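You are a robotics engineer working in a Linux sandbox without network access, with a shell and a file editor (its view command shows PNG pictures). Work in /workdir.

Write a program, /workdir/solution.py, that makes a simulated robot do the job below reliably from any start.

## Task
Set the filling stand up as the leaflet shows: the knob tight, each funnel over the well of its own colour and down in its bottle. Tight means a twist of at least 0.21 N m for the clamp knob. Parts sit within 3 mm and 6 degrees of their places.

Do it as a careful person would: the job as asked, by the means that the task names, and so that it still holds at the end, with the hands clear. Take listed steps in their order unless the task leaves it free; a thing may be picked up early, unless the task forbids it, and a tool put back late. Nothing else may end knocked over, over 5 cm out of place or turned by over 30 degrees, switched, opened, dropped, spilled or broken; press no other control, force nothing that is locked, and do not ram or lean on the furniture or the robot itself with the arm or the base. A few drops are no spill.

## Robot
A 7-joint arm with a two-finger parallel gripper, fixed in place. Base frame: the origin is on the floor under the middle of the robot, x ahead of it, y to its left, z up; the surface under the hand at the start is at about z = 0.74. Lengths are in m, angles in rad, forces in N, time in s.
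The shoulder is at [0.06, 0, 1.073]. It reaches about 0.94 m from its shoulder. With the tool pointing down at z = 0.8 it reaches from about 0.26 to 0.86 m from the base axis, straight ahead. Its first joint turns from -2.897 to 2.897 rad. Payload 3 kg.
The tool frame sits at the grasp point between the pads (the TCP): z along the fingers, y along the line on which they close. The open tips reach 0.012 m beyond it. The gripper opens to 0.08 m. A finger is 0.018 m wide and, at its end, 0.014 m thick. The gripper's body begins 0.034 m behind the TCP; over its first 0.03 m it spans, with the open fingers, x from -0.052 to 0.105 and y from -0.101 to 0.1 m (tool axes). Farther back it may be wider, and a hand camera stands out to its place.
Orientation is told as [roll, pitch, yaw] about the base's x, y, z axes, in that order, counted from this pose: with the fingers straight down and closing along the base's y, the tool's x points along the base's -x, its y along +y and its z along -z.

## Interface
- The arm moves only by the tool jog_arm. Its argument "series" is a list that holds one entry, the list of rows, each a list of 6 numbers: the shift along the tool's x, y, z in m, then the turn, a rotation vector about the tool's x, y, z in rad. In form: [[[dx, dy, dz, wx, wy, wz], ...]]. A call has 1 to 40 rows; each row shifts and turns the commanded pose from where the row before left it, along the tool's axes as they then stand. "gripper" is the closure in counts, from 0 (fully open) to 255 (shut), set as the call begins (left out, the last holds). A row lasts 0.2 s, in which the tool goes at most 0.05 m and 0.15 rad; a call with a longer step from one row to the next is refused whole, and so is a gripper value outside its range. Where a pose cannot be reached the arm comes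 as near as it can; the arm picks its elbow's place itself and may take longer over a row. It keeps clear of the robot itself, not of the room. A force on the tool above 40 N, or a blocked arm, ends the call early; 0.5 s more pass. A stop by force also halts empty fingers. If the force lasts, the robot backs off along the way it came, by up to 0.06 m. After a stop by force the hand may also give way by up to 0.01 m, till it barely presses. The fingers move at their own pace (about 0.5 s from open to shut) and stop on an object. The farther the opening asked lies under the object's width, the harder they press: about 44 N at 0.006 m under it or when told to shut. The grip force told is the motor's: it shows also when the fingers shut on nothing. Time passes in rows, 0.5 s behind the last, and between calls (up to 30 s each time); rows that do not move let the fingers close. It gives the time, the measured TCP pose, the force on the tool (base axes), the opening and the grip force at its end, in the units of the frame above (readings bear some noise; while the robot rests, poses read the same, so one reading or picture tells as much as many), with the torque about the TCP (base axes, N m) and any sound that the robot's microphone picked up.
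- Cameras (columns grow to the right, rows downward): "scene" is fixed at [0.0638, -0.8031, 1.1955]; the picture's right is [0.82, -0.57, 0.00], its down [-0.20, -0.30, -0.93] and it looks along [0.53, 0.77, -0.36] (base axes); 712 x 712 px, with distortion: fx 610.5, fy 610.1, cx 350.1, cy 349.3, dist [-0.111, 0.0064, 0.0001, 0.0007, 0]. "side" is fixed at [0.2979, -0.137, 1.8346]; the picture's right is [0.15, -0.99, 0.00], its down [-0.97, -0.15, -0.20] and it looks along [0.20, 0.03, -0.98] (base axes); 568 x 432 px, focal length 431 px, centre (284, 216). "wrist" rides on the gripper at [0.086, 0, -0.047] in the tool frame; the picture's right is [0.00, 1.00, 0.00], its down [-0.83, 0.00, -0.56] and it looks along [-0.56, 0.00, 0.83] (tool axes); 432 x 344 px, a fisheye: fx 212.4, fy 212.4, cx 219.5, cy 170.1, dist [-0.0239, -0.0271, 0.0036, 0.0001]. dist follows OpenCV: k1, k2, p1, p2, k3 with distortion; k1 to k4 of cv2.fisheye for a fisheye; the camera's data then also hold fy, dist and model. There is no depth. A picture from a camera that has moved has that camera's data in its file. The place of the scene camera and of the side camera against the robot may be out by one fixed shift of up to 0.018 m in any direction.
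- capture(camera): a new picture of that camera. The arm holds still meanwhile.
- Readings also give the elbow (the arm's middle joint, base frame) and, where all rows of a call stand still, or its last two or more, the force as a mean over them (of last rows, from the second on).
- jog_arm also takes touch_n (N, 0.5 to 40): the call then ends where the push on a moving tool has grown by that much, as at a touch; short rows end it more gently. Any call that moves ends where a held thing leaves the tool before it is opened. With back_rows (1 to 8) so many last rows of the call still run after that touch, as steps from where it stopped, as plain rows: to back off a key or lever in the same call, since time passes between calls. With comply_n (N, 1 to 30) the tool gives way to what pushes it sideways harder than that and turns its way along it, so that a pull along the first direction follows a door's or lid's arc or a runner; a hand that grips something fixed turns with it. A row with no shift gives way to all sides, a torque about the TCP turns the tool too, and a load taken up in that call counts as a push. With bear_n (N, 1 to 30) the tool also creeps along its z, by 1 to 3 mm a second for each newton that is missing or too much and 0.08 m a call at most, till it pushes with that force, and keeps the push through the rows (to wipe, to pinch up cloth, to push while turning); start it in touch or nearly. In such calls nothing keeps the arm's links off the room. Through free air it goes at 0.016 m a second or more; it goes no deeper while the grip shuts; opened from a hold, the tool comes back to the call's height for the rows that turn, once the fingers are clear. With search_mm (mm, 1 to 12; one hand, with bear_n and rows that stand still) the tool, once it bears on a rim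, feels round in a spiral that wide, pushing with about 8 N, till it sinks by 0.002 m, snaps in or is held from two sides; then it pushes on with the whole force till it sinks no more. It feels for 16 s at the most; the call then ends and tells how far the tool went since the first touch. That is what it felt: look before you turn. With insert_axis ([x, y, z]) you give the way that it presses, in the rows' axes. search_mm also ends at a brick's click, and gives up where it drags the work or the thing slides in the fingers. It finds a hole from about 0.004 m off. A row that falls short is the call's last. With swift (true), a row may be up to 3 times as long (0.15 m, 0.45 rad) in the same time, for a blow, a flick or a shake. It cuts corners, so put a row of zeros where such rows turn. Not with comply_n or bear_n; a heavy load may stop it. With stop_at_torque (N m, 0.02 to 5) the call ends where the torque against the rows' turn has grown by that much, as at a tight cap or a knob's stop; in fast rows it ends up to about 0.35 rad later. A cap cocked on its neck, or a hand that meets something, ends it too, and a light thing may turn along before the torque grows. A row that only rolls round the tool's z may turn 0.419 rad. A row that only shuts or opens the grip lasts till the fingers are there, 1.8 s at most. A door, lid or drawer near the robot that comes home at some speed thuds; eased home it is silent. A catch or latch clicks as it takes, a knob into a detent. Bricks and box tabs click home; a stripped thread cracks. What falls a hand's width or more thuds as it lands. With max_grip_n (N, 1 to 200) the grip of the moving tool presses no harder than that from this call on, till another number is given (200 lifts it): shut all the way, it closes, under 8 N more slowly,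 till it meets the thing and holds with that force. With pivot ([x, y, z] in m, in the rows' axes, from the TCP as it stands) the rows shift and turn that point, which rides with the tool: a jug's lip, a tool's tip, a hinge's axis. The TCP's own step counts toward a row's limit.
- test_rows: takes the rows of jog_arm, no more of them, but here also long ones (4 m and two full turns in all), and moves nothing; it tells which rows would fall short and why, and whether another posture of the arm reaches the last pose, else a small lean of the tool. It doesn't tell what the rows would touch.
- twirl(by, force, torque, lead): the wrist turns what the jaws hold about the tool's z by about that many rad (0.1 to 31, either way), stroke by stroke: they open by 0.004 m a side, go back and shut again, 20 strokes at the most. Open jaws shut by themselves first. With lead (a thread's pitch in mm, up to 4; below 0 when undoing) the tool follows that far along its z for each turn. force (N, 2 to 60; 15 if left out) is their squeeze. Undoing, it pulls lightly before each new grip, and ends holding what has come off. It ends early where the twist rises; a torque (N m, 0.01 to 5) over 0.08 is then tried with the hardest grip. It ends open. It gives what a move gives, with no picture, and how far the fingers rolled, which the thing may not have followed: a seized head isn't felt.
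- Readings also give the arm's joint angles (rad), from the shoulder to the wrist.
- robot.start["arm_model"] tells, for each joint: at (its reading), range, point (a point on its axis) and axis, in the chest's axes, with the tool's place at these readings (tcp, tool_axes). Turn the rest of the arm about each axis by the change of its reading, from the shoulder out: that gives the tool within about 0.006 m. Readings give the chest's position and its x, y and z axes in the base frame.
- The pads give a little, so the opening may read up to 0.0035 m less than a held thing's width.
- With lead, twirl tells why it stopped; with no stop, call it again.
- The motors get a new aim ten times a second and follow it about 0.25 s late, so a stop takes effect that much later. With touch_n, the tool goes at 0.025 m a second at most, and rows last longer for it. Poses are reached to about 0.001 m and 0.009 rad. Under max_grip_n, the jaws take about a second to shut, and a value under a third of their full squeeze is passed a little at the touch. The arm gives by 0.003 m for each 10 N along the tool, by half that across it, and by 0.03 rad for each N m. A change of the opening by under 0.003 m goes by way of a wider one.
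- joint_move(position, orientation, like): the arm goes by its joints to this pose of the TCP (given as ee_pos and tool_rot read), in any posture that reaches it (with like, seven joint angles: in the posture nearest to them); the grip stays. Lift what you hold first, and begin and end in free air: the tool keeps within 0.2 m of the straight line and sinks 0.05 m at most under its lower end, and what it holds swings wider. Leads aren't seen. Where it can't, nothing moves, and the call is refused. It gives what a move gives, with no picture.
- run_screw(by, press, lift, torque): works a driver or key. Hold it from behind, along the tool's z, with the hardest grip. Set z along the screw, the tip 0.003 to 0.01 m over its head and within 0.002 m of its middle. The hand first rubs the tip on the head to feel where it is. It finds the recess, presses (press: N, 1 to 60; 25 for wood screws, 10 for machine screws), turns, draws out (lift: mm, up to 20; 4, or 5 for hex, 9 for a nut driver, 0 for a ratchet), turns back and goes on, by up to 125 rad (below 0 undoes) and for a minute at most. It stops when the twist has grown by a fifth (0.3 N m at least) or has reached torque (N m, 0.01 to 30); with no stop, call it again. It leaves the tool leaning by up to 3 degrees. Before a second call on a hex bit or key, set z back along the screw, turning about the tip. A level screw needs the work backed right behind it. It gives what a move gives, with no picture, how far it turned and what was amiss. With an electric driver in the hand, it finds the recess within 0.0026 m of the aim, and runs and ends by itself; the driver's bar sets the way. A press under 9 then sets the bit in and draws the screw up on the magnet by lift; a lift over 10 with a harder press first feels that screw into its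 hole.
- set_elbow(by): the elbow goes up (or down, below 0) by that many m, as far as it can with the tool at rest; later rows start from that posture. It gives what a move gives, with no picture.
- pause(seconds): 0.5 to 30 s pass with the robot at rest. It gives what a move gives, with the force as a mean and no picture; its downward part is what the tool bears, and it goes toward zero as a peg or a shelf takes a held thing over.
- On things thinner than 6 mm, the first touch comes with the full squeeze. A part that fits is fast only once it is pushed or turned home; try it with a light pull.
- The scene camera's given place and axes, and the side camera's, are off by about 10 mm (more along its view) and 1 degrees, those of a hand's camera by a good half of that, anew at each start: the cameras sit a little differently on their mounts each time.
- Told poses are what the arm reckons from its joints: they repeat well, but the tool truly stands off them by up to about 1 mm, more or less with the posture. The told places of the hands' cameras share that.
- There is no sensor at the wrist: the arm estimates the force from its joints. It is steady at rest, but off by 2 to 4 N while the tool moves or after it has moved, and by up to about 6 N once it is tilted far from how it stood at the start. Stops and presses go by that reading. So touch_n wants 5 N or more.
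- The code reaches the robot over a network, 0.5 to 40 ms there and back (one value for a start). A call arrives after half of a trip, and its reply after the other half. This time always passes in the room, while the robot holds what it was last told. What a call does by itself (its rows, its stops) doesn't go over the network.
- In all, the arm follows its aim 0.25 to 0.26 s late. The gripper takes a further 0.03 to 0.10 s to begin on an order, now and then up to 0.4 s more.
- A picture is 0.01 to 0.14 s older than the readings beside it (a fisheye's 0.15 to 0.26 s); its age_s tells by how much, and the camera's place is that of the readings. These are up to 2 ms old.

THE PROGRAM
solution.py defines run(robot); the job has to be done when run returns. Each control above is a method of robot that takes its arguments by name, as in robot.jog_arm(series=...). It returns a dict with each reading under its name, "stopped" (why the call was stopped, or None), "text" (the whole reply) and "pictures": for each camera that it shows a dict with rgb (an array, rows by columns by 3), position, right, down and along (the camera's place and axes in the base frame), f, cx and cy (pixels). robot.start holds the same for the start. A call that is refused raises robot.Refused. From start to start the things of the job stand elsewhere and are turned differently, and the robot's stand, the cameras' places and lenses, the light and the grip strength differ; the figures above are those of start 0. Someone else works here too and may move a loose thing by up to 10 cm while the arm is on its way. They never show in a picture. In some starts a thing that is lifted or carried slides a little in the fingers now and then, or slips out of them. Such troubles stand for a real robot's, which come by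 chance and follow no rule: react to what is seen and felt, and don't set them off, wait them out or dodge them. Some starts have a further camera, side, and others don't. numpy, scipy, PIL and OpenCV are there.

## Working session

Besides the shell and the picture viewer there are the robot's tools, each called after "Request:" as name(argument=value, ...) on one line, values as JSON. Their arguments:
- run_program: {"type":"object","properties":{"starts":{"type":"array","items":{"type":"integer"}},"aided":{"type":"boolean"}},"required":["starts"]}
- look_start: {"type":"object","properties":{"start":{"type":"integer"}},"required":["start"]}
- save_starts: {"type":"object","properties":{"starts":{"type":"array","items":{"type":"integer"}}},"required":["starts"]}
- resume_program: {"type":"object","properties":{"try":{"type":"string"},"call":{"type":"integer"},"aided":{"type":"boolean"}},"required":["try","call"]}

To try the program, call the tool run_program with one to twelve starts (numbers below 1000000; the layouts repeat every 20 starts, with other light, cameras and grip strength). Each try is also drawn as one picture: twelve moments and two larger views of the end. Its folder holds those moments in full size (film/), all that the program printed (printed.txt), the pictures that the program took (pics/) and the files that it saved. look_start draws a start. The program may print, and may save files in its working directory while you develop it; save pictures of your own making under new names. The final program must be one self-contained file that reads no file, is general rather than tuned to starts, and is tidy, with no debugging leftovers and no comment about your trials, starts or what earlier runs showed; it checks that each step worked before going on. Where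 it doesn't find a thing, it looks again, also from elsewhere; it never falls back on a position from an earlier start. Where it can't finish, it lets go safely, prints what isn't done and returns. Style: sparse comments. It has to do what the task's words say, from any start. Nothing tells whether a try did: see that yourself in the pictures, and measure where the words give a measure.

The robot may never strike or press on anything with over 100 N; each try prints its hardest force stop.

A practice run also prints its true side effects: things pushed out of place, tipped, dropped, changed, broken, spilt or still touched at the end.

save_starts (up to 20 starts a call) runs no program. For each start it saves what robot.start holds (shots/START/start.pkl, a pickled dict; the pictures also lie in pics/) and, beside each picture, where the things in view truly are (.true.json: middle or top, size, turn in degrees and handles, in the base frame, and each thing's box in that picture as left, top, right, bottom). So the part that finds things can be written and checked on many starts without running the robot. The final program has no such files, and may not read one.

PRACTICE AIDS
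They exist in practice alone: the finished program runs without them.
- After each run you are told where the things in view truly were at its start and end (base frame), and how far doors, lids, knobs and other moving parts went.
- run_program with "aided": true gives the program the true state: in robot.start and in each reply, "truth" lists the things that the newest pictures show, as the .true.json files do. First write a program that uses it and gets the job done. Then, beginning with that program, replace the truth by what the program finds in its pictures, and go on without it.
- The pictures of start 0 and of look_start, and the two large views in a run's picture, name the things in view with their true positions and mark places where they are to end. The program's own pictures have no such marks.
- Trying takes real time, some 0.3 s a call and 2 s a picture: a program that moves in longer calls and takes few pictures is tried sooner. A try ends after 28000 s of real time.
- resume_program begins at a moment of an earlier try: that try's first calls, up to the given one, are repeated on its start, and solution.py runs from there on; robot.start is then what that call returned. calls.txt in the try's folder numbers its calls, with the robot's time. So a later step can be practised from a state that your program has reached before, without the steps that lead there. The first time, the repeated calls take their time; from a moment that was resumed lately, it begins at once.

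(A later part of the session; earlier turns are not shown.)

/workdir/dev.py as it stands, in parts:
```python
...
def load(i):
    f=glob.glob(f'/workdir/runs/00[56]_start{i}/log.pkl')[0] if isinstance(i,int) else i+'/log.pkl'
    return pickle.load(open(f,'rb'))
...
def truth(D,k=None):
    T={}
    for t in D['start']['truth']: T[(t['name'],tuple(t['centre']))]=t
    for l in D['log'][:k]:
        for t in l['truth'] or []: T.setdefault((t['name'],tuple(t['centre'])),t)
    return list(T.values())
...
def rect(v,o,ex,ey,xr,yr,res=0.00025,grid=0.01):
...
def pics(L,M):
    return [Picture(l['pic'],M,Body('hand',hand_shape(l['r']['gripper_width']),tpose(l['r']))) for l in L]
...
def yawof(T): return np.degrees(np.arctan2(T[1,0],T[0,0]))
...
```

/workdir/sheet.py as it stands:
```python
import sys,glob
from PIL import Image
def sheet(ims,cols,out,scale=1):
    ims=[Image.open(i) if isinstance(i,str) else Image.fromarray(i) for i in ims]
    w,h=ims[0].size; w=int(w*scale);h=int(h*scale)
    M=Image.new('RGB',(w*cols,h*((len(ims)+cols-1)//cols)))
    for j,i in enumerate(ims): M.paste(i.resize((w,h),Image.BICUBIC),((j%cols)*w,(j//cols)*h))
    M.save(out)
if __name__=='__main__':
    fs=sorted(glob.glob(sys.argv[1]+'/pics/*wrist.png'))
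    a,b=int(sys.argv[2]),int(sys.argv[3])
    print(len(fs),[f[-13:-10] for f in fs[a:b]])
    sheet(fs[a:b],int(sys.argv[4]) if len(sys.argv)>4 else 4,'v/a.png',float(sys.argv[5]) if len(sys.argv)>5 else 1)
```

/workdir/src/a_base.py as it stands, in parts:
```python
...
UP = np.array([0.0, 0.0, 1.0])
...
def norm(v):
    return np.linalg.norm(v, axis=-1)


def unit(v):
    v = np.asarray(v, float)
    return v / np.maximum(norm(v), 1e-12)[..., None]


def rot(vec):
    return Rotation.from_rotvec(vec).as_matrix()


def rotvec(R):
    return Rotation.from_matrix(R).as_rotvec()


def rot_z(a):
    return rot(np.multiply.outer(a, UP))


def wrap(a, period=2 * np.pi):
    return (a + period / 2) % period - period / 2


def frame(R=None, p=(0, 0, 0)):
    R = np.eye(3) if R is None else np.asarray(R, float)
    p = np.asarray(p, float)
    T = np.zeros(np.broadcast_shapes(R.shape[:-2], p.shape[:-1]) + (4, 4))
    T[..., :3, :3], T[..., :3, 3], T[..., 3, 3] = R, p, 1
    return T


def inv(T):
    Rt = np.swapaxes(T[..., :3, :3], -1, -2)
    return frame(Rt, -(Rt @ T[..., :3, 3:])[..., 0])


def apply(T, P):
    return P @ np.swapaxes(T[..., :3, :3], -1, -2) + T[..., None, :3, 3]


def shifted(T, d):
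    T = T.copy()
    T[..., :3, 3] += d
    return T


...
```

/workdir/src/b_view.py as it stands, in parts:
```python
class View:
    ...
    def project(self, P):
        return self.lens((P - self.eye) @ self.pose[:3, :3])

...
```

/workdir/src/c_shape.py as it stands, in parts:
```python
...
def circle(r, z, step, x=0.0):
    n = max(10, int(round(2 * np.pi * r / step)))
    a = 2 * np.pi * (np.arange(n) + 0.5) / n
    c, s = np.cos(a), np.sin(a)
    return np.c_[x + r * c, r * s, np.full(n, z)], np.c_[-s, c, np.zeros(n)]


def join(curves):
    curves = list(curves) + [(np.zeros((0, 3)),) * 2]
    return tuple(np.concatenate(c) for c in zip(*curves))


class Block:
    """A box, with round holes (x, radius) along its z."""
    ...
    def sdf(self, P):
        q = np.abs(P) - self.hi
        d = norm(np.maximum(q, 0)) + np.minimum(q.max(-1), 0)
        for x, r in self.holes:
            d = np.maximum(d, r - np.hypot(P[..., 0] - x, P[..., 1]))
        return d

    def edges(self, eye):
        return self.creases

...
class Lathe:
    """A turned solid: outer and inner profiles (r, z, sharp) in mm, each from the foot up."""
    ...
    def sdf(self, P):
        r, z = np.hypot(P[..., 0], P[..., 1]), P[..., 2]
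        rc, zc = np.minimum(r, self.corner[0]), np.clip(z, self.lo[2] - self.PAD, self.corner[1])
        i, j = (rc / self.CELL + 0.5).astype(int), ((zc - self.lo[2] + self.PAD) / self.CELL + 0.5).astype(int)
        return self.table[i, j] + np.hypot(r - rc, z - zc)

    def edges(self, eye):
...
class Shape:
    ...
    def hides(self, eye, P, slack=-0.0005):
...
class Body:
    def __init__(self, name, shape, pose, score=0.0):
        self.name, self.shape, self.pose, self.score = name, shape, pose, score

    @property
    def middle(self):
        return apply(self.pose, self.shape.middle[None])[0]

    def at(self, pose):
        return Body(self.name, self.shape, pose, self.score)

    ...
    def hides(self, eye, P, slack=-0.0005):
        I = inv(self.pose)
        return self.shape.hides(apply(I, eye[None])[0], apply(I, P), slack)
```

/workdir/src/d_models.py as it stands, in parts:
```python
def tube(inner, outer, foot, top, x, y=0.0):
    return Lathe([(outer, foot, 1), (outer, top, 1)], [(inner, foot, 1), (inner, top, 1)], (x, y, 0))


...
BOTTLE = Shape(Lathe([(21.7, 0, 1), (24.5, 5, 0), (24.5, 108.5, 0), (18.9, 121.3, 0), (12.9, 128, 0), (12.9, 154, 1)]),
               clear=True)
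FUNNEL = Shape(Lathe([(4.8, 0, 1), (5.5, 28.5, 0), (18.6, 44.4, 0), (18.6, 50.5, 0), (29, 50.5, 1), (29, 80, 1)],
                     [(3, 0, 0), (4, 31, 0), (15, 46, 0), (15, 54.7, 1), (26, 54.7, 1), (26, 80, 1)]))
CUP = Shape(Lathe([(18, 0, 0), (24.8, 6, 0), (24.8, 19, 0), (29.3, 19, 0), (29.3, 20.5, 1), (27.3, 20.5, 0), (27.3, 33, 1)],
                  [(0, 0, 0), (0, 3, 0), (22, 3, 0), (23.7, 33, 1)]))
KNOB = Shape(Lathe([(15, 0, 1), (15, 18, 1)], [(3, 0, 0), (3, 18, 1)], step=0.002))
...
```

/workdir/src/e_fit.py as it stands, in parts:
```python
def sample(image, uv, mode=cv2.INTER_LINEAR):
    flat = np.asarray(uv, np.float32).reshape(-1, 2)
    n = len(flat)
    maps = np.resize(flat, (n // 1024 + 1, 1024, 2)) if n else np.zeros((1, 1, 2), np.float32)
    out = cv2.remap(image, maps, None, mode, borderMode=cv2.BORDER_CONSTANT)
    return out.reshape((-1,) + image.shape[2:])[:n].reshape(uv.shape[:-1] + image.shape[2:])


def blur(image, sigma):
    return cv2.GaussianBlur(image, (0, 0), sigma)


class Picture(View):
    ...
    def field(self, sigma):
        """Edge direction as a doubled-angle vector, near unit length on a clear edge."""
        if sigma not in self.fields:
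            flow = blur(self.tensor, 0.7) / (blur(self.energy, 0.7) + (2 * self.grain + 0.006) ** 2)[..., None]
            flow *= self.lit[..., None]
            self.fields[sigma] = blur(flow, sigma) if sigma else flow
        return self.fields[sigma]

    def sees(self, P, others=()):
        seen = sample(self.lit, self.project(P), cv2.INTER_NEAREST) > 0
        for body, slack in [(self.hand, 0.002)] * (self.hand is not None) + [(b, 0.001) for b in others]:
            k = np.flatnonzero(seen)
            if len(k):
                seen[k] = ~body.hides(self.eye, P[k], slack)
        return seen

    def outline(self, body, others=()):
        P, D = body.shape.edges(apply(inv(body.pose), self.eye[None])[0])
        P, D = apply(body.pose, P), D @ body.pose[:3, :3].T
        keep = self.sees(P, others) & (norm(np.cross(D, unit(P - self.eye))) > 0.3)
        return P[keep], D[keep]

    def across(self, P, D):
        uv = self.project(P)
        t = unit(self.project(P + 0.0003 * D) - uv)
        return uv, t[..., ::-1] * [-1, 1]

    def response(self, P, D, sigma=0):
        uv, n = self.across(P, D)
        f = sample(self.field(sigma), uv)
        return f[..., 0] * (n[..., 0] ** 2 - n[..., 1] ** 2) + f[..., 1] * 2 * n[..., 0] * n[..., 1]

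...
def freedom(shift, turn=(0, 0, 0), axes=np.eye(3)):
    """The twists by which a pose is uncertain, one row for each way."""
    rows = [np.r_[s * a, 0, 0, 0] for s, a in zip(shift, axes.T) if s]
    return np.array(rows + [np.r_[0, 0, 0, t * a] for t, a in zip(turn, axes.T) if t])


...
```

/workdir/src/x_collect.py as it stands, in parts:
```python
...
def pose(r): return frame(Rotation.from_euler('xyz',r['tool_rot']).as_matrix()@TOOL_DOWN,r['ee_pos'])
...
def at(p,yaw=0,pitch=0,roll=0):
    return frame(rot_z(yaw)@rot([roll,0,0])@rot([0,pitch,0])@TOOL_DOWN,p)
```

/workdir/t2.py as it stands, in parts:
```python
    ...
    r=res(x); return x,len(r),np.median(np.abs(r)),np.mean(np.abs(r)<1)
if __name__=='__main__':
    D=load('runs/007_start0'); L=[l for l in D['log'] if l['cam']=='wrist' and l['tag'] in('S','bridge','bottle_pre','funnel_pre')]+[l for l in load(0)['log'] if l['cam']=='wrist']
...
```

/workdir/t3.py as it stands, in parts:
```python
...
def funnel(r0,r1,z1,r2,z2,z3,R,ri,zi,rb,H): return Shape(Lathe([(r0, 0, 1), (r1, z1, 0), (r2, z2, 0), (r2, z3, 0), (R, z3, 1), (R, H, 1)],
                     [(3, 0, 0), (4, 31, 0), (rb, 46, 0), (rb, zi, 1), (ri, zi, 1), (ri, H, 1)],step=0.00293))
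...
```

```bash
cd /workdir
cat > src/f_calib.py <<'E'


def match_views(views):
    """Rays (camera axes) of the features that two pictures share, with the pictures' numbers."""
    sift, found, rows = cv2.SIFT_create(1200, contrastThreshold=0.012, enable_precise_upscale=True), [], []
    for v in views:
        grey = cv2.resize(cv2.cvtColor(v.rgb, cv2.COLOR_RGB2GRAY), None, fx=1.5, fy=1.5, interpolation=cv2.INTER_CUBIC)
        keys, marks = sift.detectAndCompute(grey, cv2.resize(v.lit, grey.shape[::-1]))
        uv = (np.array([k.pt for k in keys]).reshape(-1, 2) + 0.5) / 1.5 - 0.5
        found.append((uv, np.sqrt(marks / marks.sum(1, keepdims=True)) if len(keys) > 10 else None))
    for i, j in zip(*np.triu_indices(len(views), 1)):
        (a, da), (b, db) = found[i], found[j]
        if da is None or db is None or not 0.04 < norm(views[i].eye - views[j].eye) < 0.6:
            continue
        d = np.sqrt(np.maximum(2 - 2 * da @ db.T, 0))
        k, two = d.argmin(1), np.partition(d, 1, axis=1)[:, :2]
        good = (two[:, 0] < 0.78 * two[:, 1]) & (d.argmin(0)[k] == np.arange(len(k))) & (norm(a - b[k]) > 4)
        rays = [views[n].rays(uv[good]) @ views[n].pose[:3, :3] for n, uv in ((i, a), (j, b[k]))]
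        rows.append(np.column_stack([np.full((good.sum(), 2), (i, j))] + rays))
    rows = np.concatenate(rows + [np.zeros((0, 8))])
    return rows[:, :2].astype(int).T, np.stack([rows[:, 2:5], rows[:, 5:]])


def calibrate(views):
    """The wrist camera's true place on its mount, from the way the pictures overlap, and the points in them."""
    pairs, rays = match_views(views)
    told = np.array([v.told for v in views])

    def cross(x):
        poses = (told @ frame(rot(x[3:]), x[:3]))[pairs]
        (a, b), (p, q) = (poses[..., :3, :3] @ rays[..., None])[..., 0], poses[..., :3, 3]
        na, nb, n = np.cross(q - p, a), np.cross(q - p, b), np.cross(a, b)
        miss = views[0].f[0] * (na * b).sum(1) / np.hypot(norm(na), norm(nb))
        depth = (nb * n).sum(1) / np.maximum((n * n).sum(1), 1e-9)
        return miss, p + depth[:, None] * a, (depth > 0.08) & (depth < 1.0) & (norm(n) > 0.1)

    x, prior = np.zeros(6), np.diag(1 / np.array([0.01, 0.01, 0.015, 0.015, 0.015, 0.015]) ** 2)
    for spread in (6, 5, 4, 3, 2, 1.5, 1, 1, 0.7, 0.5, 0.5, 0.5, 0.5):
        miss, points, near = cross(x)
        J = np.stack([(cross(x + d)[0] - miss) / 1e-6 for d in 1e-6 * np.eye(6)], 1)
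        w = near / (1 + (miss / spread) ** 2) ** 2 / spread ** 2
        H = J.T @ (w[:, None] * J) + prior
        x -= np.linalg.solve(H, J.T @ (w * miss) + prior @ x)
    return frame(rot(x[3:]), x[:3]), points[near & (np.abs(miss) < 0.8)], np.sqrt(np.diag(np.linalg.inv(H)))
E
cat > t5.py <<'E'
from dev import *
out={}
for i in range(20):
    D=load(i); L=[l for l in D['log'] if l['cam']=='wrist']
    t=time.time(); V=pics(L,None); M,P,sd=calibrate(V)
    h,e=np.histogram(P[:,2],np.arange(0.68,0.8,0.002)); k=np.argmax(ndimage.gaussian_filter1d(h*1.,1)); z=np.median(P[np.abs(P[:,2]-e[k]-0.001)<0.004,2])
    sc=D['start']['pictures']['scene']; p=np.array(sc['position']); a=np.array(sc['along']); aim=p+a*(0.85-p[2])/a[2]
    azs=[np.degrees(np.arctan2(t['centre'][1],t['centre'][0]-0.06)) for t in truth(D)]
    print(i,'%.1fs'%(time.time()-t),(M[:3,3]*1000).round(1),rotvec(M[:3,:3]),(sd[:3]*1000).round(1),len(P),round(z,4),h[k-2:k+3].sum(),'aim',aim.round(2),round(np.degrees(np.arctan2(aim[1],aim[0]-0.06))),round(min(azs)),round(max(azs)))
    out[i]=(M,P,z)
pickle.dump(out,open('v/cal.pkl','wb'))
E
python3 t5.py
```

```text
0 3.1s [ -5.3  -3.7 -13.9] [-0.0021  0.0025 -0.0084] [0.1 0.4 0.6] 4054 0.7536 287 aim [ 0.57 -0.07  0.85] -7 -47 27
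1 3.5s [-3.2 -5.6 -5.1] [0.0059 0.0019 0.004 ] [0.1 0.3 0.4] 4414 0.7544 306 aim [ 0.71 -0.01  0.85] -1 -42 23
2 3.2s [0.9 7.5 3.5] [-0.0018 -0.001  -0.0119] [0.1 0.3 0.5] 3516 0.7414 622 aim [0.52 0.48 0.85] 46 10 78
3 3.0s [-3.7  0.8 -6.1] [ 0.0013  0.0073 -0.0017] [0.1 0.4 0.6] 3277 0.7412 514 aim [0.36 0.62 0.85] 64 32 86
4 2.9s [-1.6 -0.2  5.6] [-0.0086 -0.0007 -0.0039] [0.1 0.3 0.5] 3796 0.7411 464 aim [ 0.68 -0.01  0.85] -1 -49 22
5 2.9s [ 1.9 -0.9  9.4] [-0.0008 -0.0045  0.0022] [0.1 0.3 0.5] 4211 0.7714 311 aim [ 0.6  -0.16  0.85] -17 -42 27
6 2.7s [ 7.6 -0.9  0.7] [0.0036 0.0047 0.0031] [0.1 0.3 0.5] 3713 0.753 341 aim [ 0.57 -0.21  0.85] -22 -50 8
7 2.9s [ 4.2 -2.6 -5.2] [-0.0138  0.0004 -0.0015] [0.2 0.5 0.8] 3153 0.769 350 aim [0.46 0.39 0.85] 44 10 74
8 2.7s [-1.4  3.   1.4] [-0.0025  0.0022  0.0048] [0.1 0.3 0.5] 4360 0.7398 342 aim [0.5  0.05 0.85] 6 -30 31
9 2.8s [  4.7   3.  -18.8] [ 0.0096 -0.0047  0.0034] [0.1 0.3 0.4] 3747 0.7514 303 aim [0.74 0.22 0.85] 18 -12 49
10 2.9s [5.  1.  0.7] [-0.0111  0.0024 -0.0062] [0.1 0.3 0.5] 3617 0.7531 302 aim [0.51 0.42 0.85] 43 5 79
11 2.7s [ 0.5  5.6 -0.2] [-0.0036 -0.0011  0.0011] [0.1 0.3 0.4] 4123 0.771 312 aim [ 0.57 -0.1   0.85] -11 -54 24
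12 2.7s [  6.3   2.4 -17.1] [ 0.0071 -0.0015 -0.0056] [0.1 0.3 0.5] 3372 0.7429 243 aim [ 0.5  -0.01  0.85] -2 -46 30
13 2.3s [ 8.6 -4.5 -6. ] [-0.0008  0.0058  0.0062] [0.1 0.3 0.4] 4936 0.7687 350 aim [ 0.64 -0.01  0.85] -1 -39 30
14 2.3s [2.  4.2 5.5] [-0.0069  0.0011  0.0021] [0.1 0.4 0.6] 2725 0.7529 317 aim [0.69 0.27 0.85] 23 -12 47
15 2.2s [  3.8   0.6 -13.7] [-0.0071  0.0031 -0.0015] [0.1 0.3 0.4] 4083 0.7536 285 aim [ 0.59 -0.05  0.85] -6 -47 29
16 2.4s [ 3.1 -4.8 -4.3] [ 0.0019 -0.006  -0.0061] [0.1 0.3 0.5] 3578 0.741 491 aim [0.55 0.66 0.85] 53 6 69
17 2.5s [  4.2  -1.2 -19.7] [-0.0064  0.0035 -0.0027] [0.1 0.3 0.5] 4124 0.7791 327 aim [ 0.55 -0.09  0.85] -11 -43 25
18 2.5s [-0.   1.8  4.9] [ 0.0006  0.0031 -0.0106] [0.1 0.3 0.4] 4593 0.7704 264 aim [ 0.6  -0.08  0.85] -8 -25 33
19 2.3s [ 5.  -1.4  3.3] [ 0.      0.0037 -0.0025] [0.1 0.3 0.5] 3531 0.7425 312 aim [0.55 0.42 0.85] 40 8 71
```

```bash
cd /workdir && cat > t6.py <<'E'
from dev import *
C=pickle.load(open('v/cal.pkl','rb'))
ims=[]
for i in (1,6,9,18):
    D=load(i); T=truth(D); lf=[t for t in T if t['name']=='leaflet'][0]
    F=frame(rot_z(np.radians(lf['yaw'])),[*lf['centre'][:2],0.74]); P=apply(inv(F),C[i][1])
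    k=(np.abs(P[:,0])<0.2)&(P[:,1]>-0.12)&(P[:,2]>0.03)&(P[:,2]<0.26)&(P[:,1]<0.1)
    Q=P[k]; w=np.ones(len(Q))
    for s in (0.02,0.01,0.005,0.002,0.002,0.002):
        A=np.c_[np.ones(len(Q)),Q[:,2],Q[:,0]]; c=np.linalg.lstsq(A*w[:,None],Q[:,1]*w,rcond=None)[0]; w=1/(1+((A@c-Q[:,1])/s)**2)
    print(i,lf['size'],c,np.degrees(np.arctan(c[1])),len(Q))
    im=np.full((400,800,3),255,np.uint8)
    for p in P:
        if abs(p[0])<0.6: cv2.circle(im,(int(500+p[1]*800),int(350-p[2]*800)),1,(0,0,0) if abs(p[0])<0.21 else (255,0,0),-1)
    ims.append(im)
    if i in (1,6):
        L=[l for l in D['log'] if l['cam']=='wrist']; V=pics(L,C[i][0]); up=F[:3,:3]@unit([0,c[1],1])
        r=rect(V[7],apply(F,np.array([[0,c[0],0]]))[0],F[:3,0],up,(-0.25,0.25),(-0.03,0.35),0.000625*1.5,0); ims.append(np.pad(r[:400],((0,0),(0,800-r.shape[1]),(0,0))))
sheet(ims,2,'v/a.png')
E
python3 t6.py
```

```text
1 [0.42, 0.193, 0.265] [-0.1008  0.5782  0.0066] 30.038510775867117 3560
6 [0.42, 0.193, 0.265] [-0.1004  0.5785  0.0034] 30.047427050843467 2821
9 [0.42, 0.193, 0.265] [-0.0988  0.5774  0.0065] 30.00115724109813 2744
18 [0.42, 0.193, 0.265] [-0.0994  0.5752 -0.0061] 29.90577203331167 3816
```

View /workdir/v/a.png

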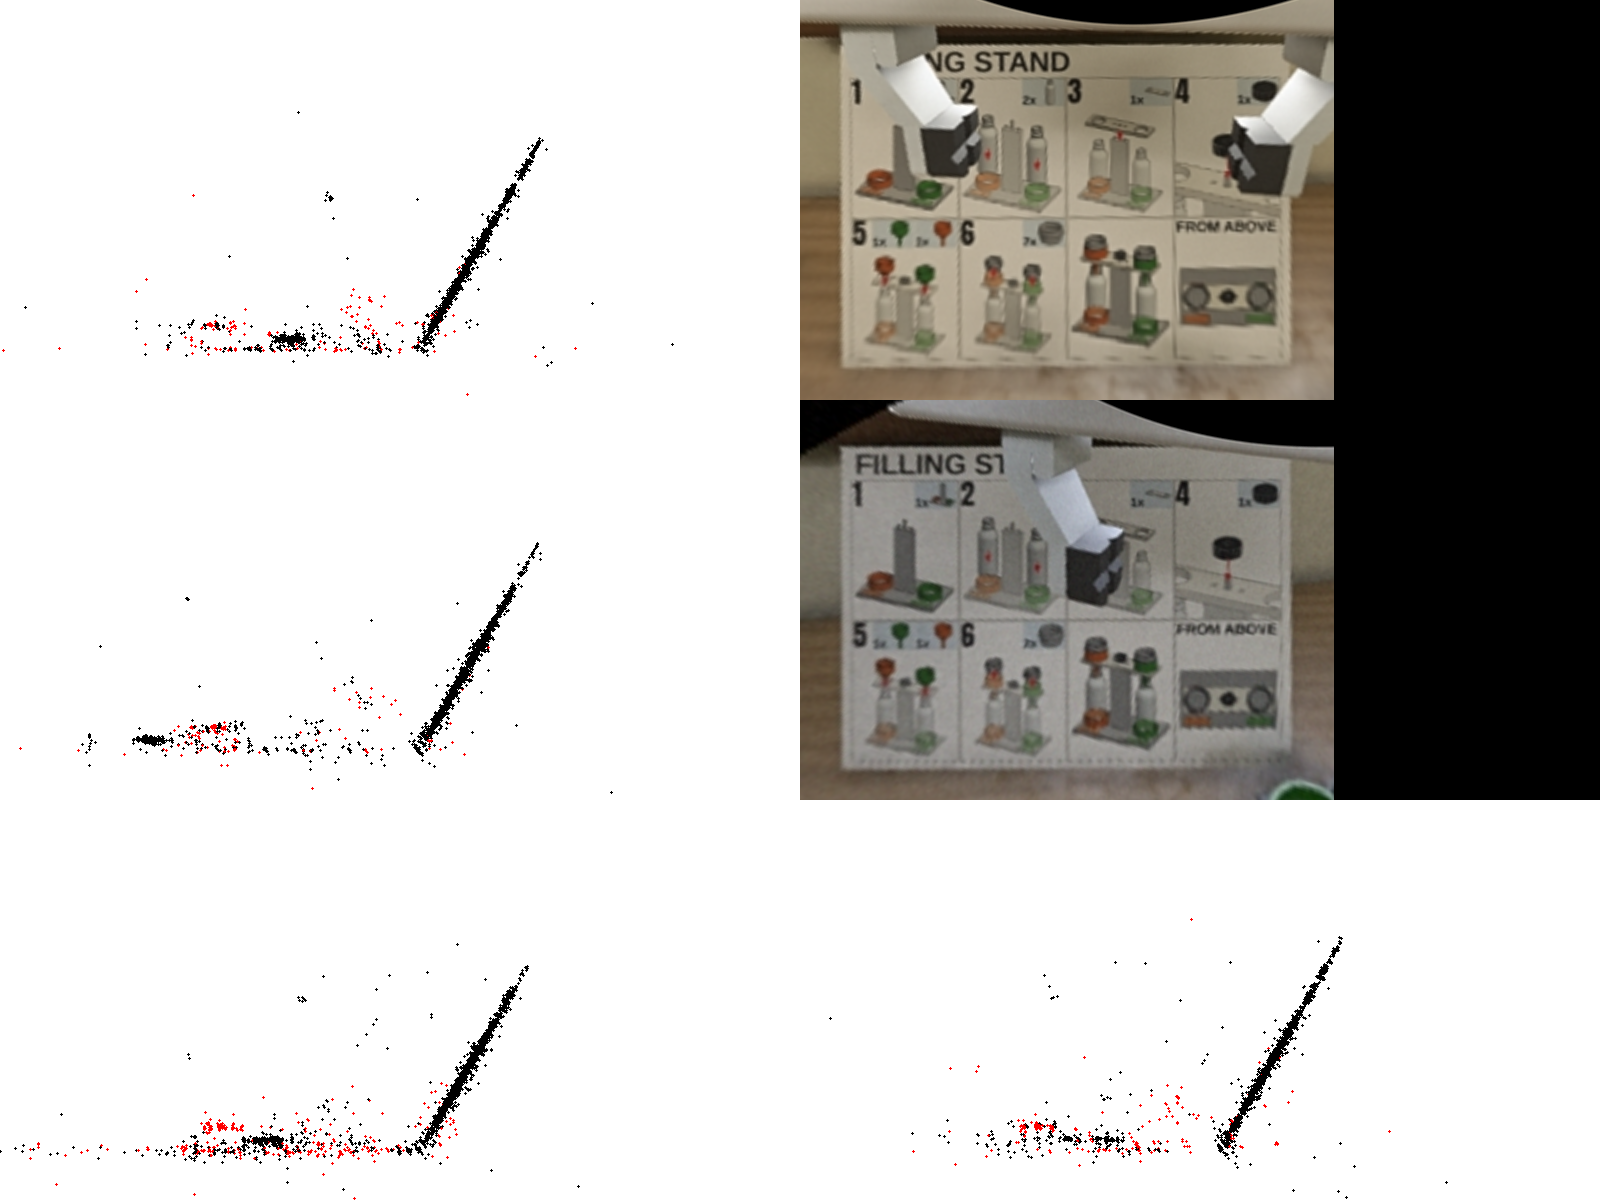

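```bash
cd /workdir && cat >> src/d_models.py <<'E'
LEAN, SHEET = np.radians(30), 0.305
LEAFLET = Shape(Block((0.42, 0.003, SHEET), (0, 0.0015 + SHEET / 2 * np.sin(LEAN), SHEET / 2 * np.cos(LEAN)),
                      (-LEAN, 0, 0), step=0.012))
E
cat > src/g_scan.py <<'E'


class Canvas:
    """A picture's edges for scanning, with what is already explained wiped off."""

    def __init__(self, view):
        self.view, self.free, self.cache = view, view.lit.copy(), None
        if view.hand is not None:
            self.cover(view.hand, 0.002)

    def cover(self, body, slack=0.001):
        v = self.view
        uv = np.stack(np.meshgrid(np.arange(1.5, v.w, 4), np.arange(1.5, v.h, 4)), -1)
        hidden = body.hides(v.eye, v.eye + v.rays(uv).reshape(-1, 3) * (norm(body.middle - v.eye) + body.shape.reach), slack)
        hidden = cv2.resize(hidden.reshape(uv.shape[:2]).astype(np.uint8), (v.w, v.h), interpolation=cv2.INTER_NEAREST)
        self.free[cv2.dilate(hidden, np.ones((3, 3))) > 0] = 0
        self.cache = None

    def wipe(self, body):
        P, D = self.view.outline(body)
        ends = np.stack([self.view.project(P + s * D) for s in (-0.004, 0.004)], 1)
        ends = ends[(ends > -100).all((1, 2))]
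        cv2.polylines(self.free, np.round(ends).astype(np.int32), False, 0, 4)
        self.cache = None

    def image(self):
        if self.cache is None:
            free = self.free.astype(np.float32)
            flow = self.view.field(0) * free[..., None]
            self.cache = np.dstack([blur(flow, 0.8) - 0.7 * blur(flow, 5) * free[..., None], blur(free, 0.8)])
        return self.cache


def quadratic(xy):
    x, y = xy.T
    return np.array([np.ones_like(x), x, y, x * x, x * y, y * y])


class Tile:
    """A square of level shifts, over which the picture of a point is taken to move quadratically."""

    def __init__(self, half, cells):
        ticks = (np.arange(cells) + 0.5) * 2 / cells - 1
        knots, grid = (np.stack(np.meshgrid(t, t), -1).reshape(-1, 2) for t in (np.array([-0.85, 0, 0.85]), ticks))
        self.blend = (np.linalg.pinv(quadratic(knots)) @ quadratic(grid)).astype(np.float32)
        self.half, self.knots, self.shifts = half, *(np.c_[a * half, np.zeros(len(a))] for a in (knots, grid))

    def scan(self, body, canvases, points=64):
        total, count, eyes = 0.0, 0.0, inv(body.pose)
        for canvas in canvases:
            v = canvas.view
            P, D = body.shape.edges(apply(eyes, v.eye[None])[0])
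            k = np.linspace(0, len(P) - 1, points).astype(int)
            P, D = apply(body.pose, P[k]), D[k] @ body.pose[:3, :3].T
            uv, n = v.across(P[:, None] + self.knots, D[:, None])
            good = (uv > -1e3).all((1, 2)) & (norm(np.cross(D, unit(P - v.eye))) > 0.3)
            if good.sum() > 4:
                terms = np.array([uv[..., 0], uv[..., 1], n[..., 0] ** 2 - n[..., 1] ** 2, 2 * n[..., 0] * n[..., 1]], np.float32)
                x, y, c, s = terms[:, good] @ self.blend
                f = cv2.remap(canvas.image(), x, y, cv2.INTER_LINEAR)
                weight = 1 / norm(body.middle - v.eye) ** 2 / points
                total = total + weight * (f[..., 0] * c + f[..., 1] * s).sum(0)
                count = count + weight * f[..., 2].sum(0)
        nearest = max([1 / norm(body.middle - c.view.eye) ** 2 for c in canvases] + [1])
        return total / (count + 0.25 * nearest * len(canvases) ** 0.5) * np.ones(len(self.shifts))


def facing(canvases, point, most):
    """The nearest canvases that show the point."""
    seen = [c for c in canvases if norm(point - c.view.eye) < 0.7 and norm(c.view.project(point) - c.view.c) < 0.95 * c.view.f[0]]
    return sorted(seen, key=lambda c: norm(point - c.view.eye) + 0.001 * norm(c.view.project(point) - c.view.c))[:most]


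def candidates(bodies, canvases, centres, tile, most, views=5, allowed=None):
    """The best few places, apart from each other, for any of the bodies (given at the origin)."""
    rows = []
    for centre in centres:
        near = facing(canvases, centre + bodies[0].middle * UP, views)
        if near:
            scores = np.array([tile.scan(b.at(shifted(b.pose, centre)), near) for b in bodies])
            best, which = scores.max(0), scores.argmax(0)
            if allowed is not None:
                best = best * allowed(centre + tile.shifts)
            rows += [(best[k], which[k], centre + tile.shifts[k]) for k in np.argsort(-best)[:40] if best[k] > 0.03]
    found = []
    for score, k, place in sorted(rows, key=lambda r: -r[0]):
        if len(found) < most and all(norm(place[:2] - f.middle[:2]) > 0.015 for f in found):
            found.append(Body(bodies[k].name, bodies[k].shape, shifted(bodies[k].pose, place), score))
    return found
E
cat > t7.py <<'E'
from dev import *
C=pickle.load(open('v/cal.pkl','rb'))
def centres(az):
    g=np.stack(np.meshgrid(np.arange(-0.5,1.2,0.096),np.arange(-1.2,1.2,0.096)),-1).reshape(-1,2)
    r=norm(g-[0.06,0]); a=np.abs(wrap(np.arctan2(g[:,1],g[:,0]-0.06)-az))
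    g=g[(r>0.3)&(r<1.0)&(a<1.05)]
    return np.c_[g,np.full(len(g),0.74)]
def rest(shape,R,z): return Body('',shape,frame(R,-R@shape.middle*[1,1,0]+[0,0,z]))
tile=Tile(0.048,32)
for i in map(int,sys.argv[1:]):
    D=load(i); T=truth(D,10); L=[l for l in D['log'] if l['cam']=='wrist'][:10]; V=pics(L,C[i][0])
    t=time.time(); cv=[Canvas(v) for v in V]
    lf=[t for t in T if t['name']=='leaflet'][0]; F=frame(rot_z(np.radians(lf['yaw'])),[*lf['centre'][:2],0.74])@frame(None,[0,-0.099,0])
    for c in cv: c.cover(Body('',LEAFLET,F),0.003)
    st=[t for t in T if t['name']=='filling stand'][0]; cs=centres(np.arctan2(st['centre'][1],st['centre'][0]-0.06))
    print(i,'prep %.1f'%(time.time()-t),len(cs))
    def near(b):
        d=[norm(np.array(t['centre'][:2])-b.middle[:2]) for t in T]; k=np.argmin(d); return '%s:%d'%(T[k]['name'].split()[-1][:4],d[k]*1000)
    for name,bs in (('well',[rest(Shape(tube(26.2,30.2,12,30,0)),np.eye(3),0)]),('ring',[rest(Shape(tube(27.6,31,8,22,0)),np.eye(3),0)]),('tube',[rest(Shape(tube(20.2,24.3,8,64,0)),np.eye(3),0)]),
        ('cup',[rest(CUP,np.eye(3),0.004)]),('knob',[rest(KNOB,np.eye(3),0.004)]),('funnel',[rest(FUNNEL,np.eye(3),0.004)]),('bottle',[rest(BOTTLE,np.eye(3),0.004)]),
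        ('lying',[rest(BOTTLE,rot_z(a)@rot([0,np.pi/2,0]),0.026) for a in np.radians(np.arange(0,360,15))])):
        t=time.time(); f=candidates(bs,cv,cs,tile if name!='lying' else Tile(0.048,24),7)
        print('  %-6s %.1fs'%(name,time.time()-t),' '.join('%.2f %s'%(b.score,near(b)) for b in f))
E
python3 t7.py 1 17
```

```text
1 prep 0.2 105
  well   0.9s 0.44 stan:69 0.42 stan:70 0.41 cup:1 0.35 cup:2 0.35 boar:71 0.34 brid:77 0.32 boar:72
  ring   0.8s 0.43 stan:69 0.40 stan:70 0.38 boar:73 0.38 boar:74 0.36 cup:1 0.31 brid:77 0.29 brid:77
  tube   0.8s 0.55 funn:80 0.50 boar:95 0.25 funn:5 0.24 cup:2 0.23 cup:4 0.23 funn:9 0.22 funn:11
  cup    0.8s 0.50 cup:1 0.46 cup:2 0.40 stan:66 0.39 stan:66 0.36 brid:74 0.36 brid:74 0.30 boar:69
  knob   0.7s 0.34 brid:71 0.33 knob:2 0.30 brid:71 0.22 stan:98 0.21 funn:85 0.21 stan:72 0.19 boar:90
  funnel 1.0s 0.46 funn:1 0.13 cup:5 0.13 cup:4 0.13 boar:86 0.11 brid:317 0.11 boar:96 0.10 stan:60
  bottle 0.7s 0.23 funn:83 0.19 boar:93 0.19 cup:1 0.15 cup:2 0.14 bott:0 0.14 brid:65 0.13 stan:72
  lying  12.7s 0.22 brid:23 0.21 brid:32 0.18 brid:16 0.18 brid:7 0.18 brid:37 0.18 bott:157 0.17 stan:95
17 prep 0.2 104
  well   0.8s 0.48 stan:66 0.47 stan:68 0.39 cup:0 0.34 boar:73 0.34 boar:71 0.32 brid:77 0.32 brid:77
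  ring   0.7s 0.47 stan:66 0.47 stan:68 0.39 boar:74 0.38 boar:73 0.33 cup:0 0.31 brid:80 0.29 cup:8
  tube   0.7s 0.51 boar:93 0.48 funn:72 0.25 cup:2 0.25 stan:65 0.25 funn:6 0.22 funn:8 0.19 funn:12
  cup    0.7s 0.49 cup:0 0.45 stan:68 0.44 stan:66 0.39 cup:5 0.37 brid:74 0.35 brid:74 0.29 brid:58
  knob   0.6s 0.39 knob:0 0.35 brid:70 0.33 brid:66 0.23 stan:101 0.20 stan:75 0.20 funn:68 0.20 stan:100
  funnel 0.9s 0.43 funn:1 0.40 funn:2 0.21 stan:68 0.16 stan:73 0.15 stan:72 0.14 boar:95 0.14 cup:0
  bottle 0.7s 0.22 boar:93 0.19 stan:69 0.18 stan:69 0.18 funn:72 0.17 cup:0 0.15 boar:77 0.14 brid:73
  lying  12.6s 0.30 brid:19 0.29 brid:29 0.27 brid:36 0.27 brid:3 0.26 brid:13 0.23 brid:46 0.22 brid:61
```

```bash
cd /workdir && cat > src/h_find.py <<'E'


def resting(shape, tilt, yaw=0.0):
    """A turned part's pose on level ground at the origin, with its axis tilted by so much."""
    R = rot_z(yaw) @ rot([0, tilt, 0])
    return frame(R, -(R @ shape.middle) * [1, 1, 0] - UP * (shape.skin(0.002) @ R[2]).min())


class Kind:
    """How a thing is looked for: by a round key of a larger thing, or in each of the ways it can rest."""

    def __init__(self, name, shape, least, key=None, tilts=(0,), lift=0.0):
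        self.name, self.shape, self.least, self.key, self.tilts, self.lift = name, shape, least, key, tilts, lift


SIDE = np.pi / 2
KINDS = {k.name: k for k in (
    Kind("stand", STAND, 0.42, key=(tube(26.2, 30.2, 12, 30, 0), WELL_X, 0)),
    Kind("tube board", TUBE_BOARD, 0.4, key=(tube(20.2, 24.3, 8, 64, 0), 0.055, 0.0795)),
    Kind("ring board", RING_BOARD, 0.4, key=(tube(27.6, 31, 8, 22, 0), 0.0543, 0.049)),
    Kind("bridge", BRIDGE, 0.42, key=(Lathe([(20, 0, 1), (20, 10, 1)]), WELL_X, 0), lift=0.02),
    Kind("funnel", FUNNEL, 0.42, tilts=(0, 1.27, np.pi)),
    Kind("cup", CUP, 0.42, tilts=(0, np.pi, 1.35)),
    Kind("knob", KNOB, 0.42, tilts=(0, SIDE)),
    Kind("bottle", BOTTLE, 0.25, tilts=(0, SIDE)))}
FINE, COARSE = Tile(0.048, 32), Tile(0.048, 22)


def find_leaflet(cloud, table):
    """The leaning sheet, as the plane that holds most of the raised points."""
    P = cloud[(cloud[:, 2] > table + 0.04) & (cloud[:, 2] < table + 0.28)] - UP * table
    best = (40, None)
    for yaw in np.radians(np.arange(0, 360, 0.5)) if len(P) else ():
        Q = P @ rot_z(yaw)
        foot = Q[:, 1] - Q[:, 2] * np.tan(LEAN)
        y = (np.argmax(np.histogram(foot, 400, (0, 2))[0]) + 0.5) * 0.005
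        on = np.abs(foot - y) < 0.005
        if on.sum() > best[0]:
            best = (on.sum(), frame(rot_z(yaw)) @ frame(None, (np.percentile(Q[on, 0], [1, 99]).mean(), foot[on].mean(), table)))
    return None if best[1] is None else Body("leaflet", LEAFLET, best[1])


def swing(kind, spot, views, level):
    """The larger thing, turned about the place where its key was seen till its outline fits best."""
    _, x, y = kind.key
    P, D = kind.shape.edges(100 * UP)
    flat = np.flatnonzero(np.abs(D[:, 2]) < 0.5)
    P, D = (a[flat[::len(flat) // 200 + 1]] for a in (P, D))
    turns = frame(rot_z(np.radians(np.arange(0, 360, 2))), (*spot[:2], level))
    poses = np.concatenate([turns @ frame(None, (s * x, -y, 0)) for s in (-1, 1)])
    score = sum(v.response(apply(poses, P), D @ np.swapaxes(poses[:, :3, :3], 1, 2), 1.0).mean(1) for v in views)
    return Body(kind.name, kind.shape, poses[np.argmax(score)], score.max() / len(views))


def tint(views, P, others=()):
    """Above 0 where the points look green, below 0 where they look orange."""
    colours = np.concatenate([sample(v.rgb, v.project(P[v.sees(P, others)])) for v in views]).astype(float)
    return np.mean((colours[:, 1] - colours[:, 0]) / (colours[:, :2].sum(1) + 20)) if len(colours) else 0.0


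def wells_tint(stand, views):
    return [tint(views, apply(stand.pose, circle(0.0282, 0.029, 0.006, x)[0]), [stand]) for x in (-WELL_X, WELL_X)]


def funnel_tint(funnel, views, others=()):
    return tint(views, apply(funnel.pose, np.concatenate([circle(0.028, z, 0.01)[0] for z in (0.058, 0.068, 0.078)])), others)


def leeway(body, shift, turn):
    """The ways in which a thing at rest may be off its supposed pose."""
    if KINDS[body.name].key:
        return freedom((shift, shift, 0.001), (0, 0, turn))
    return np.vstack([freedom((shift, shift, 0.004)), freedom((0, 0, 0), (turn, turn, 0), body.pose[:3, :3])])


class Finder:
    def __init__(self, views, table, known=()):
        self.canvases, self.table, self.known = [Canvas(v) for v in views], table, []
        for body in known:
            self.explain(body)

    def explain(self, body):
        self.known.append(body)
        solid = Body("", Shape(*body.shape.parts[1:]), body.pose) if "board" in body.name else body
        for canvas in self.canvases:
            canvas.wipe(body)
            canvas.cover(solid, 0.002)

    def views(self, point, most=5):
        return [c.view for c in facing(self.canvases, point, most)]

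    def clashes(self, body):
        skin = apply(body.pose, body.shape.skin(0.012))
        return any(b.sdf(skin).min() < -0.0045 or body.sdf(b.middle[None])[0] < 0 for b in self.known)

    def guesses(self, kind, tilt, centres):
        if kind.key:
            key = Body("", Shape(kind.key[0]), frame(None, UP * kind.lift))
            spots = [(s.middle, self.views(s.middle, 4)) for s in candidates([key], self.canvases, centres, FINE, 8)]
            swung = [swing(kind, p, views, self.table + kind.lift) for p, views in spots if views]
            return sorted(swung, key=lambda b: -b.score)[:3]
        yaws = np.radians(np.arange(0, 360, 15)) if 0 < tilt < np.pi else [0]
        pose = shifted(resting(kind.shape, tilt), UP * 0.003)
        bodies = [Body(kind.name, kind.shape, frame(rot_z(a)) @ pose) for a in yaws]
        return candidates(bodies, self.canvases, centres, FINE if len(yaws) == 1 else COARSE, 5, 5 if len(yaws) == 1 else 4)

    def judge(self, guess):
        views = self.views(guess.middle)
        if not views:
            return guess.at(guess.pose, 0.0)
        upright = abs(guess.pose[2, 2]) > 0.9
        turn = 0.02 if KINDS[guess.name].key else 0.15 if guess.name in ("cup", "knob") or not upright else 0.01
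        body = fit(guess, views, leeway(guess, 0.003, turn), self.known, tries=200, rounds=4)
        if body.name == "stand":
            orange, green = wells_tint(body, views)
            body = body.at(body.pose @ frame(rot_z(np.pi * (orange > green))), body.score * (abs(orange - green) > 0.1))
        if body.name == "funnel":
            body.tint = funnel_tint(body, views, self.known)
        body.score *= not self.clashes(body)
        return body

    def find(self, name, centres, count=1):
        kind, pool, found = KINDS[name], [], []
        centres = np.c_[centres[:, :2], np.full(len(centres), self.table)]
        for tilt in kind.tilts:
            pool += [self.judge(g) for g in self.guesses(kind, tilt, centres)]
            pool.sort(key=lambda b: -b.score)
            print('     ',name,tilt,' '.join('%.2f'%b.score for b in pool))
            sure = kind.least if tilt == kind.tilts[-1] else kind.least + 0.1
            for body in pool:
                if body.score > sure and len(found) < count and not self.clashes(body) and \
                        all(norm(body.middle - f.middle) > 0.04 for f in found):
                    found.append(body)
                    self.explain(body)
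            if len(found) == count:
                break
        return found
E
python3 - <<'E'
import re
s=open('/workdir/src/c_shape.py').read()
s=s.replace('''    def __init__(self, name, shape, pose, score=0.0):
        self.name, self.shape, self.pose, self.score = name, shape, pose, score
''','''    def __init__(self, name, shape, pose, score=0.0, tint=0.0):
        self.name, self.shape, self.pose, self.score, self.tint = name, shape, pose, score, tint
''').replace('''    def at(self, pose):
        return Body(self.name, self.shape, pose, self.score)''','''    def at(self, pose, score=None):
        return Body(self.name, self.shape, pose, self.score if score is None else score, self.tint)''')
open('/workdir/src/c_shape.py','w').write(s)
E
cat > t8.py <<'E'
from dev import *
C=pickle.load(open('v/cal.pkl','rb'))
def centres(az):
    g=np.stack(np.meshgrid(np.arange(-0.5,1.2,0.096),np.arange(-1.2,1.2,0.096)),-1).reshape(-1,2)
    r=norm(g-[0.06,0]); a=np.abs(wrap(np.arctan2(g[:,1],g[:,0]-0.06)-az))
    return g[(r>0.3)&(r<1.0)&(a<1.05)]
def report(b,T):
    T=[t for t in T if b.name.split()[-1] in t['name'].split()[-1]]
    d=[norm(np.array(t['centre'])-b.middle) for t in T]; t=T[np.argmin(d)]
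    return '%s %.2f %s t%d/%d%s'%(b.name,b.score,((b.middle-t['centre'])*1000).round().astype(int),np.degrees(np.arccos(min(1,b.pose[2,2]))),t['tilt'],' y%.1f'%wrap(yawof(b.pose)-t['yaw'],360) if not isinstance(b.shape.parts[0],Lathe) else ' c%.2f'%b.tint if b.tint else '')
def survey(i,n=10):
    D=load(i); T=truth(D,13); L=[l for l in D['log'] if l['cam']=='wrist'][:n]; V=pics(L,C[i][0])
    st=[t for t in T if t['name']=='filling stand'][0]; cs=centres(np.arctan2(st['centre'][1],st['centre'][0]-0.06))
    return T,V,cs
if __name__=='__main__':
  for i in map(int,sys.argv[1:]):
    T,V,cs=survey(i); t=time.time()
    lf=find_leaflet(C[i][1],0.74); lf=fit(lf,V,freedom((0.015,0.002,0),(0,0,0.005),lf.pose[:3,:3]))
    F=Finder(V,0.74,[lf]); print(i,report(lf,T),'%.1fs'%(time.time()-t))
    for name,n in (('stand',1),('tube board',1),('ring board',1),('bridge',1),('funnel',2),('cup',2),('knob',1),('bottle',2)):
        t=time.time()
        if name=='bottle': pickle.dump([(b.name,b.pose) for b in F.known],open(f'v/known{i}.pkl','wb'))
        f=F.find(name,cs,n); print('  %.1fs'%(time.time()-t),' | '.join(report(b,T) for b in f),'MISSING' if len(f)<n else '')
E
python3 t8.py 1 17
```

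```text
1 leaflet 0.74 [-17   1  -1] t0/0 y0.5 0.7s
      stand 0 0.00 0.00 0.00
  3.1s  MISSING
      tube board 0 0.73 0.73 0.33
  2.0s tube board 0.73 [-2  1  1] t0/0 y-0.6 
      ring board 0 0.53 0.53 0.32
  2.3s ring board 0.53 [ 0  0 -1] t0/0 y-0.1 
      bridge 0 0.87 0.87 0.40
  2.1s bridge 0.87 [-1  0  2] t0/0 y-0.3 
      funnel 0 0.83 0.49 0.45 0.37 0.18
      funnel 1.27 0.83 0.57 0.52 0.50 0.49 0.45 0.42 0.37 0.36 0.18
  17.8s funnel 0.83 [-1  0  3] t0/0 c0.14 | funnel 0.57 [-1  1  2] t73/71 c-0.24 
      cup 0 0.84 0.79 0.77 0.76 0.75
  2.0s cup 0.84 [0 1 2] t0/0 | cup 0.79 [0 0 1] t2/0 
      knob 0 0.50 0.36 0.27 0.27 0.22
      knob 1.5707963267948966 0.50 0.50 0.49 0.48 0.44 0.36 0.29 0.27 0.27 0.22
  12.1s knob 0.50 [-1 -1  2] t7/0 
      bottle 0 0.29 0.28 0.28 0.25 0.17
      bottle 1.5707963267948966 0.34 0.29 0.29 0.29 0.28 0.28 0.28 0.25 0.22 0.17
  12.7s bottle 0.34 [-340  193  -54] t75/0 | bottle 0.29 [ 153 -756  -52] t89/0 
17 leaflet 0.84 [-17  -2  -1] t0/0 y0.4 0.7s
      stand 0 0.00 0.00 0.00
  2.6s  MISSING
      tube board 0 0.70 0.70 0.22
  2.0s tube board 0.70 [-2  0  0] t0/0 y-0.1 
      ring board 0 0.55 0.55 0.37
  2.7s ring board 0.55 [ 0  0 -2] t0/0 y0.3 
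      bridge 0 0.87 0.87 0.45
  2.3s bridge 0.87 [ 0 -1  0] t0/0 y0.3 
      funnel 0 0.79 0.77 0.50 0.42 0.34
  2.3s funnel 0.79 [ 0 -1  2] t0/0 c-0.29 | funnel 0.77 [ 0 -1  2] t0/0 c0.17 
      cup 0 0.85 0.85 0.83 0.83 0.69
  1.9s cup 0.85 [ 20 210 -14] t5/0 | cup 0.85 [-120  228  -15] t12/0 
      knob 0 0.58 0.28 0.27 0.22 0.00
  1.7s knob 0.58 [ 0 -1  0] t5/0 
      bottle 0 0.31 0.26 0.26 0.24 0.19
      bottle 1.5707963267948966 0.38 0.35 0.31 0.29 0.26 0.26 0.26 0.26 0.24 0.19
  13.6s bottle 0.38 [-247  -62   -8] t89/90 | bottle 0.35 [-245 -137  -10] t87/90 
```

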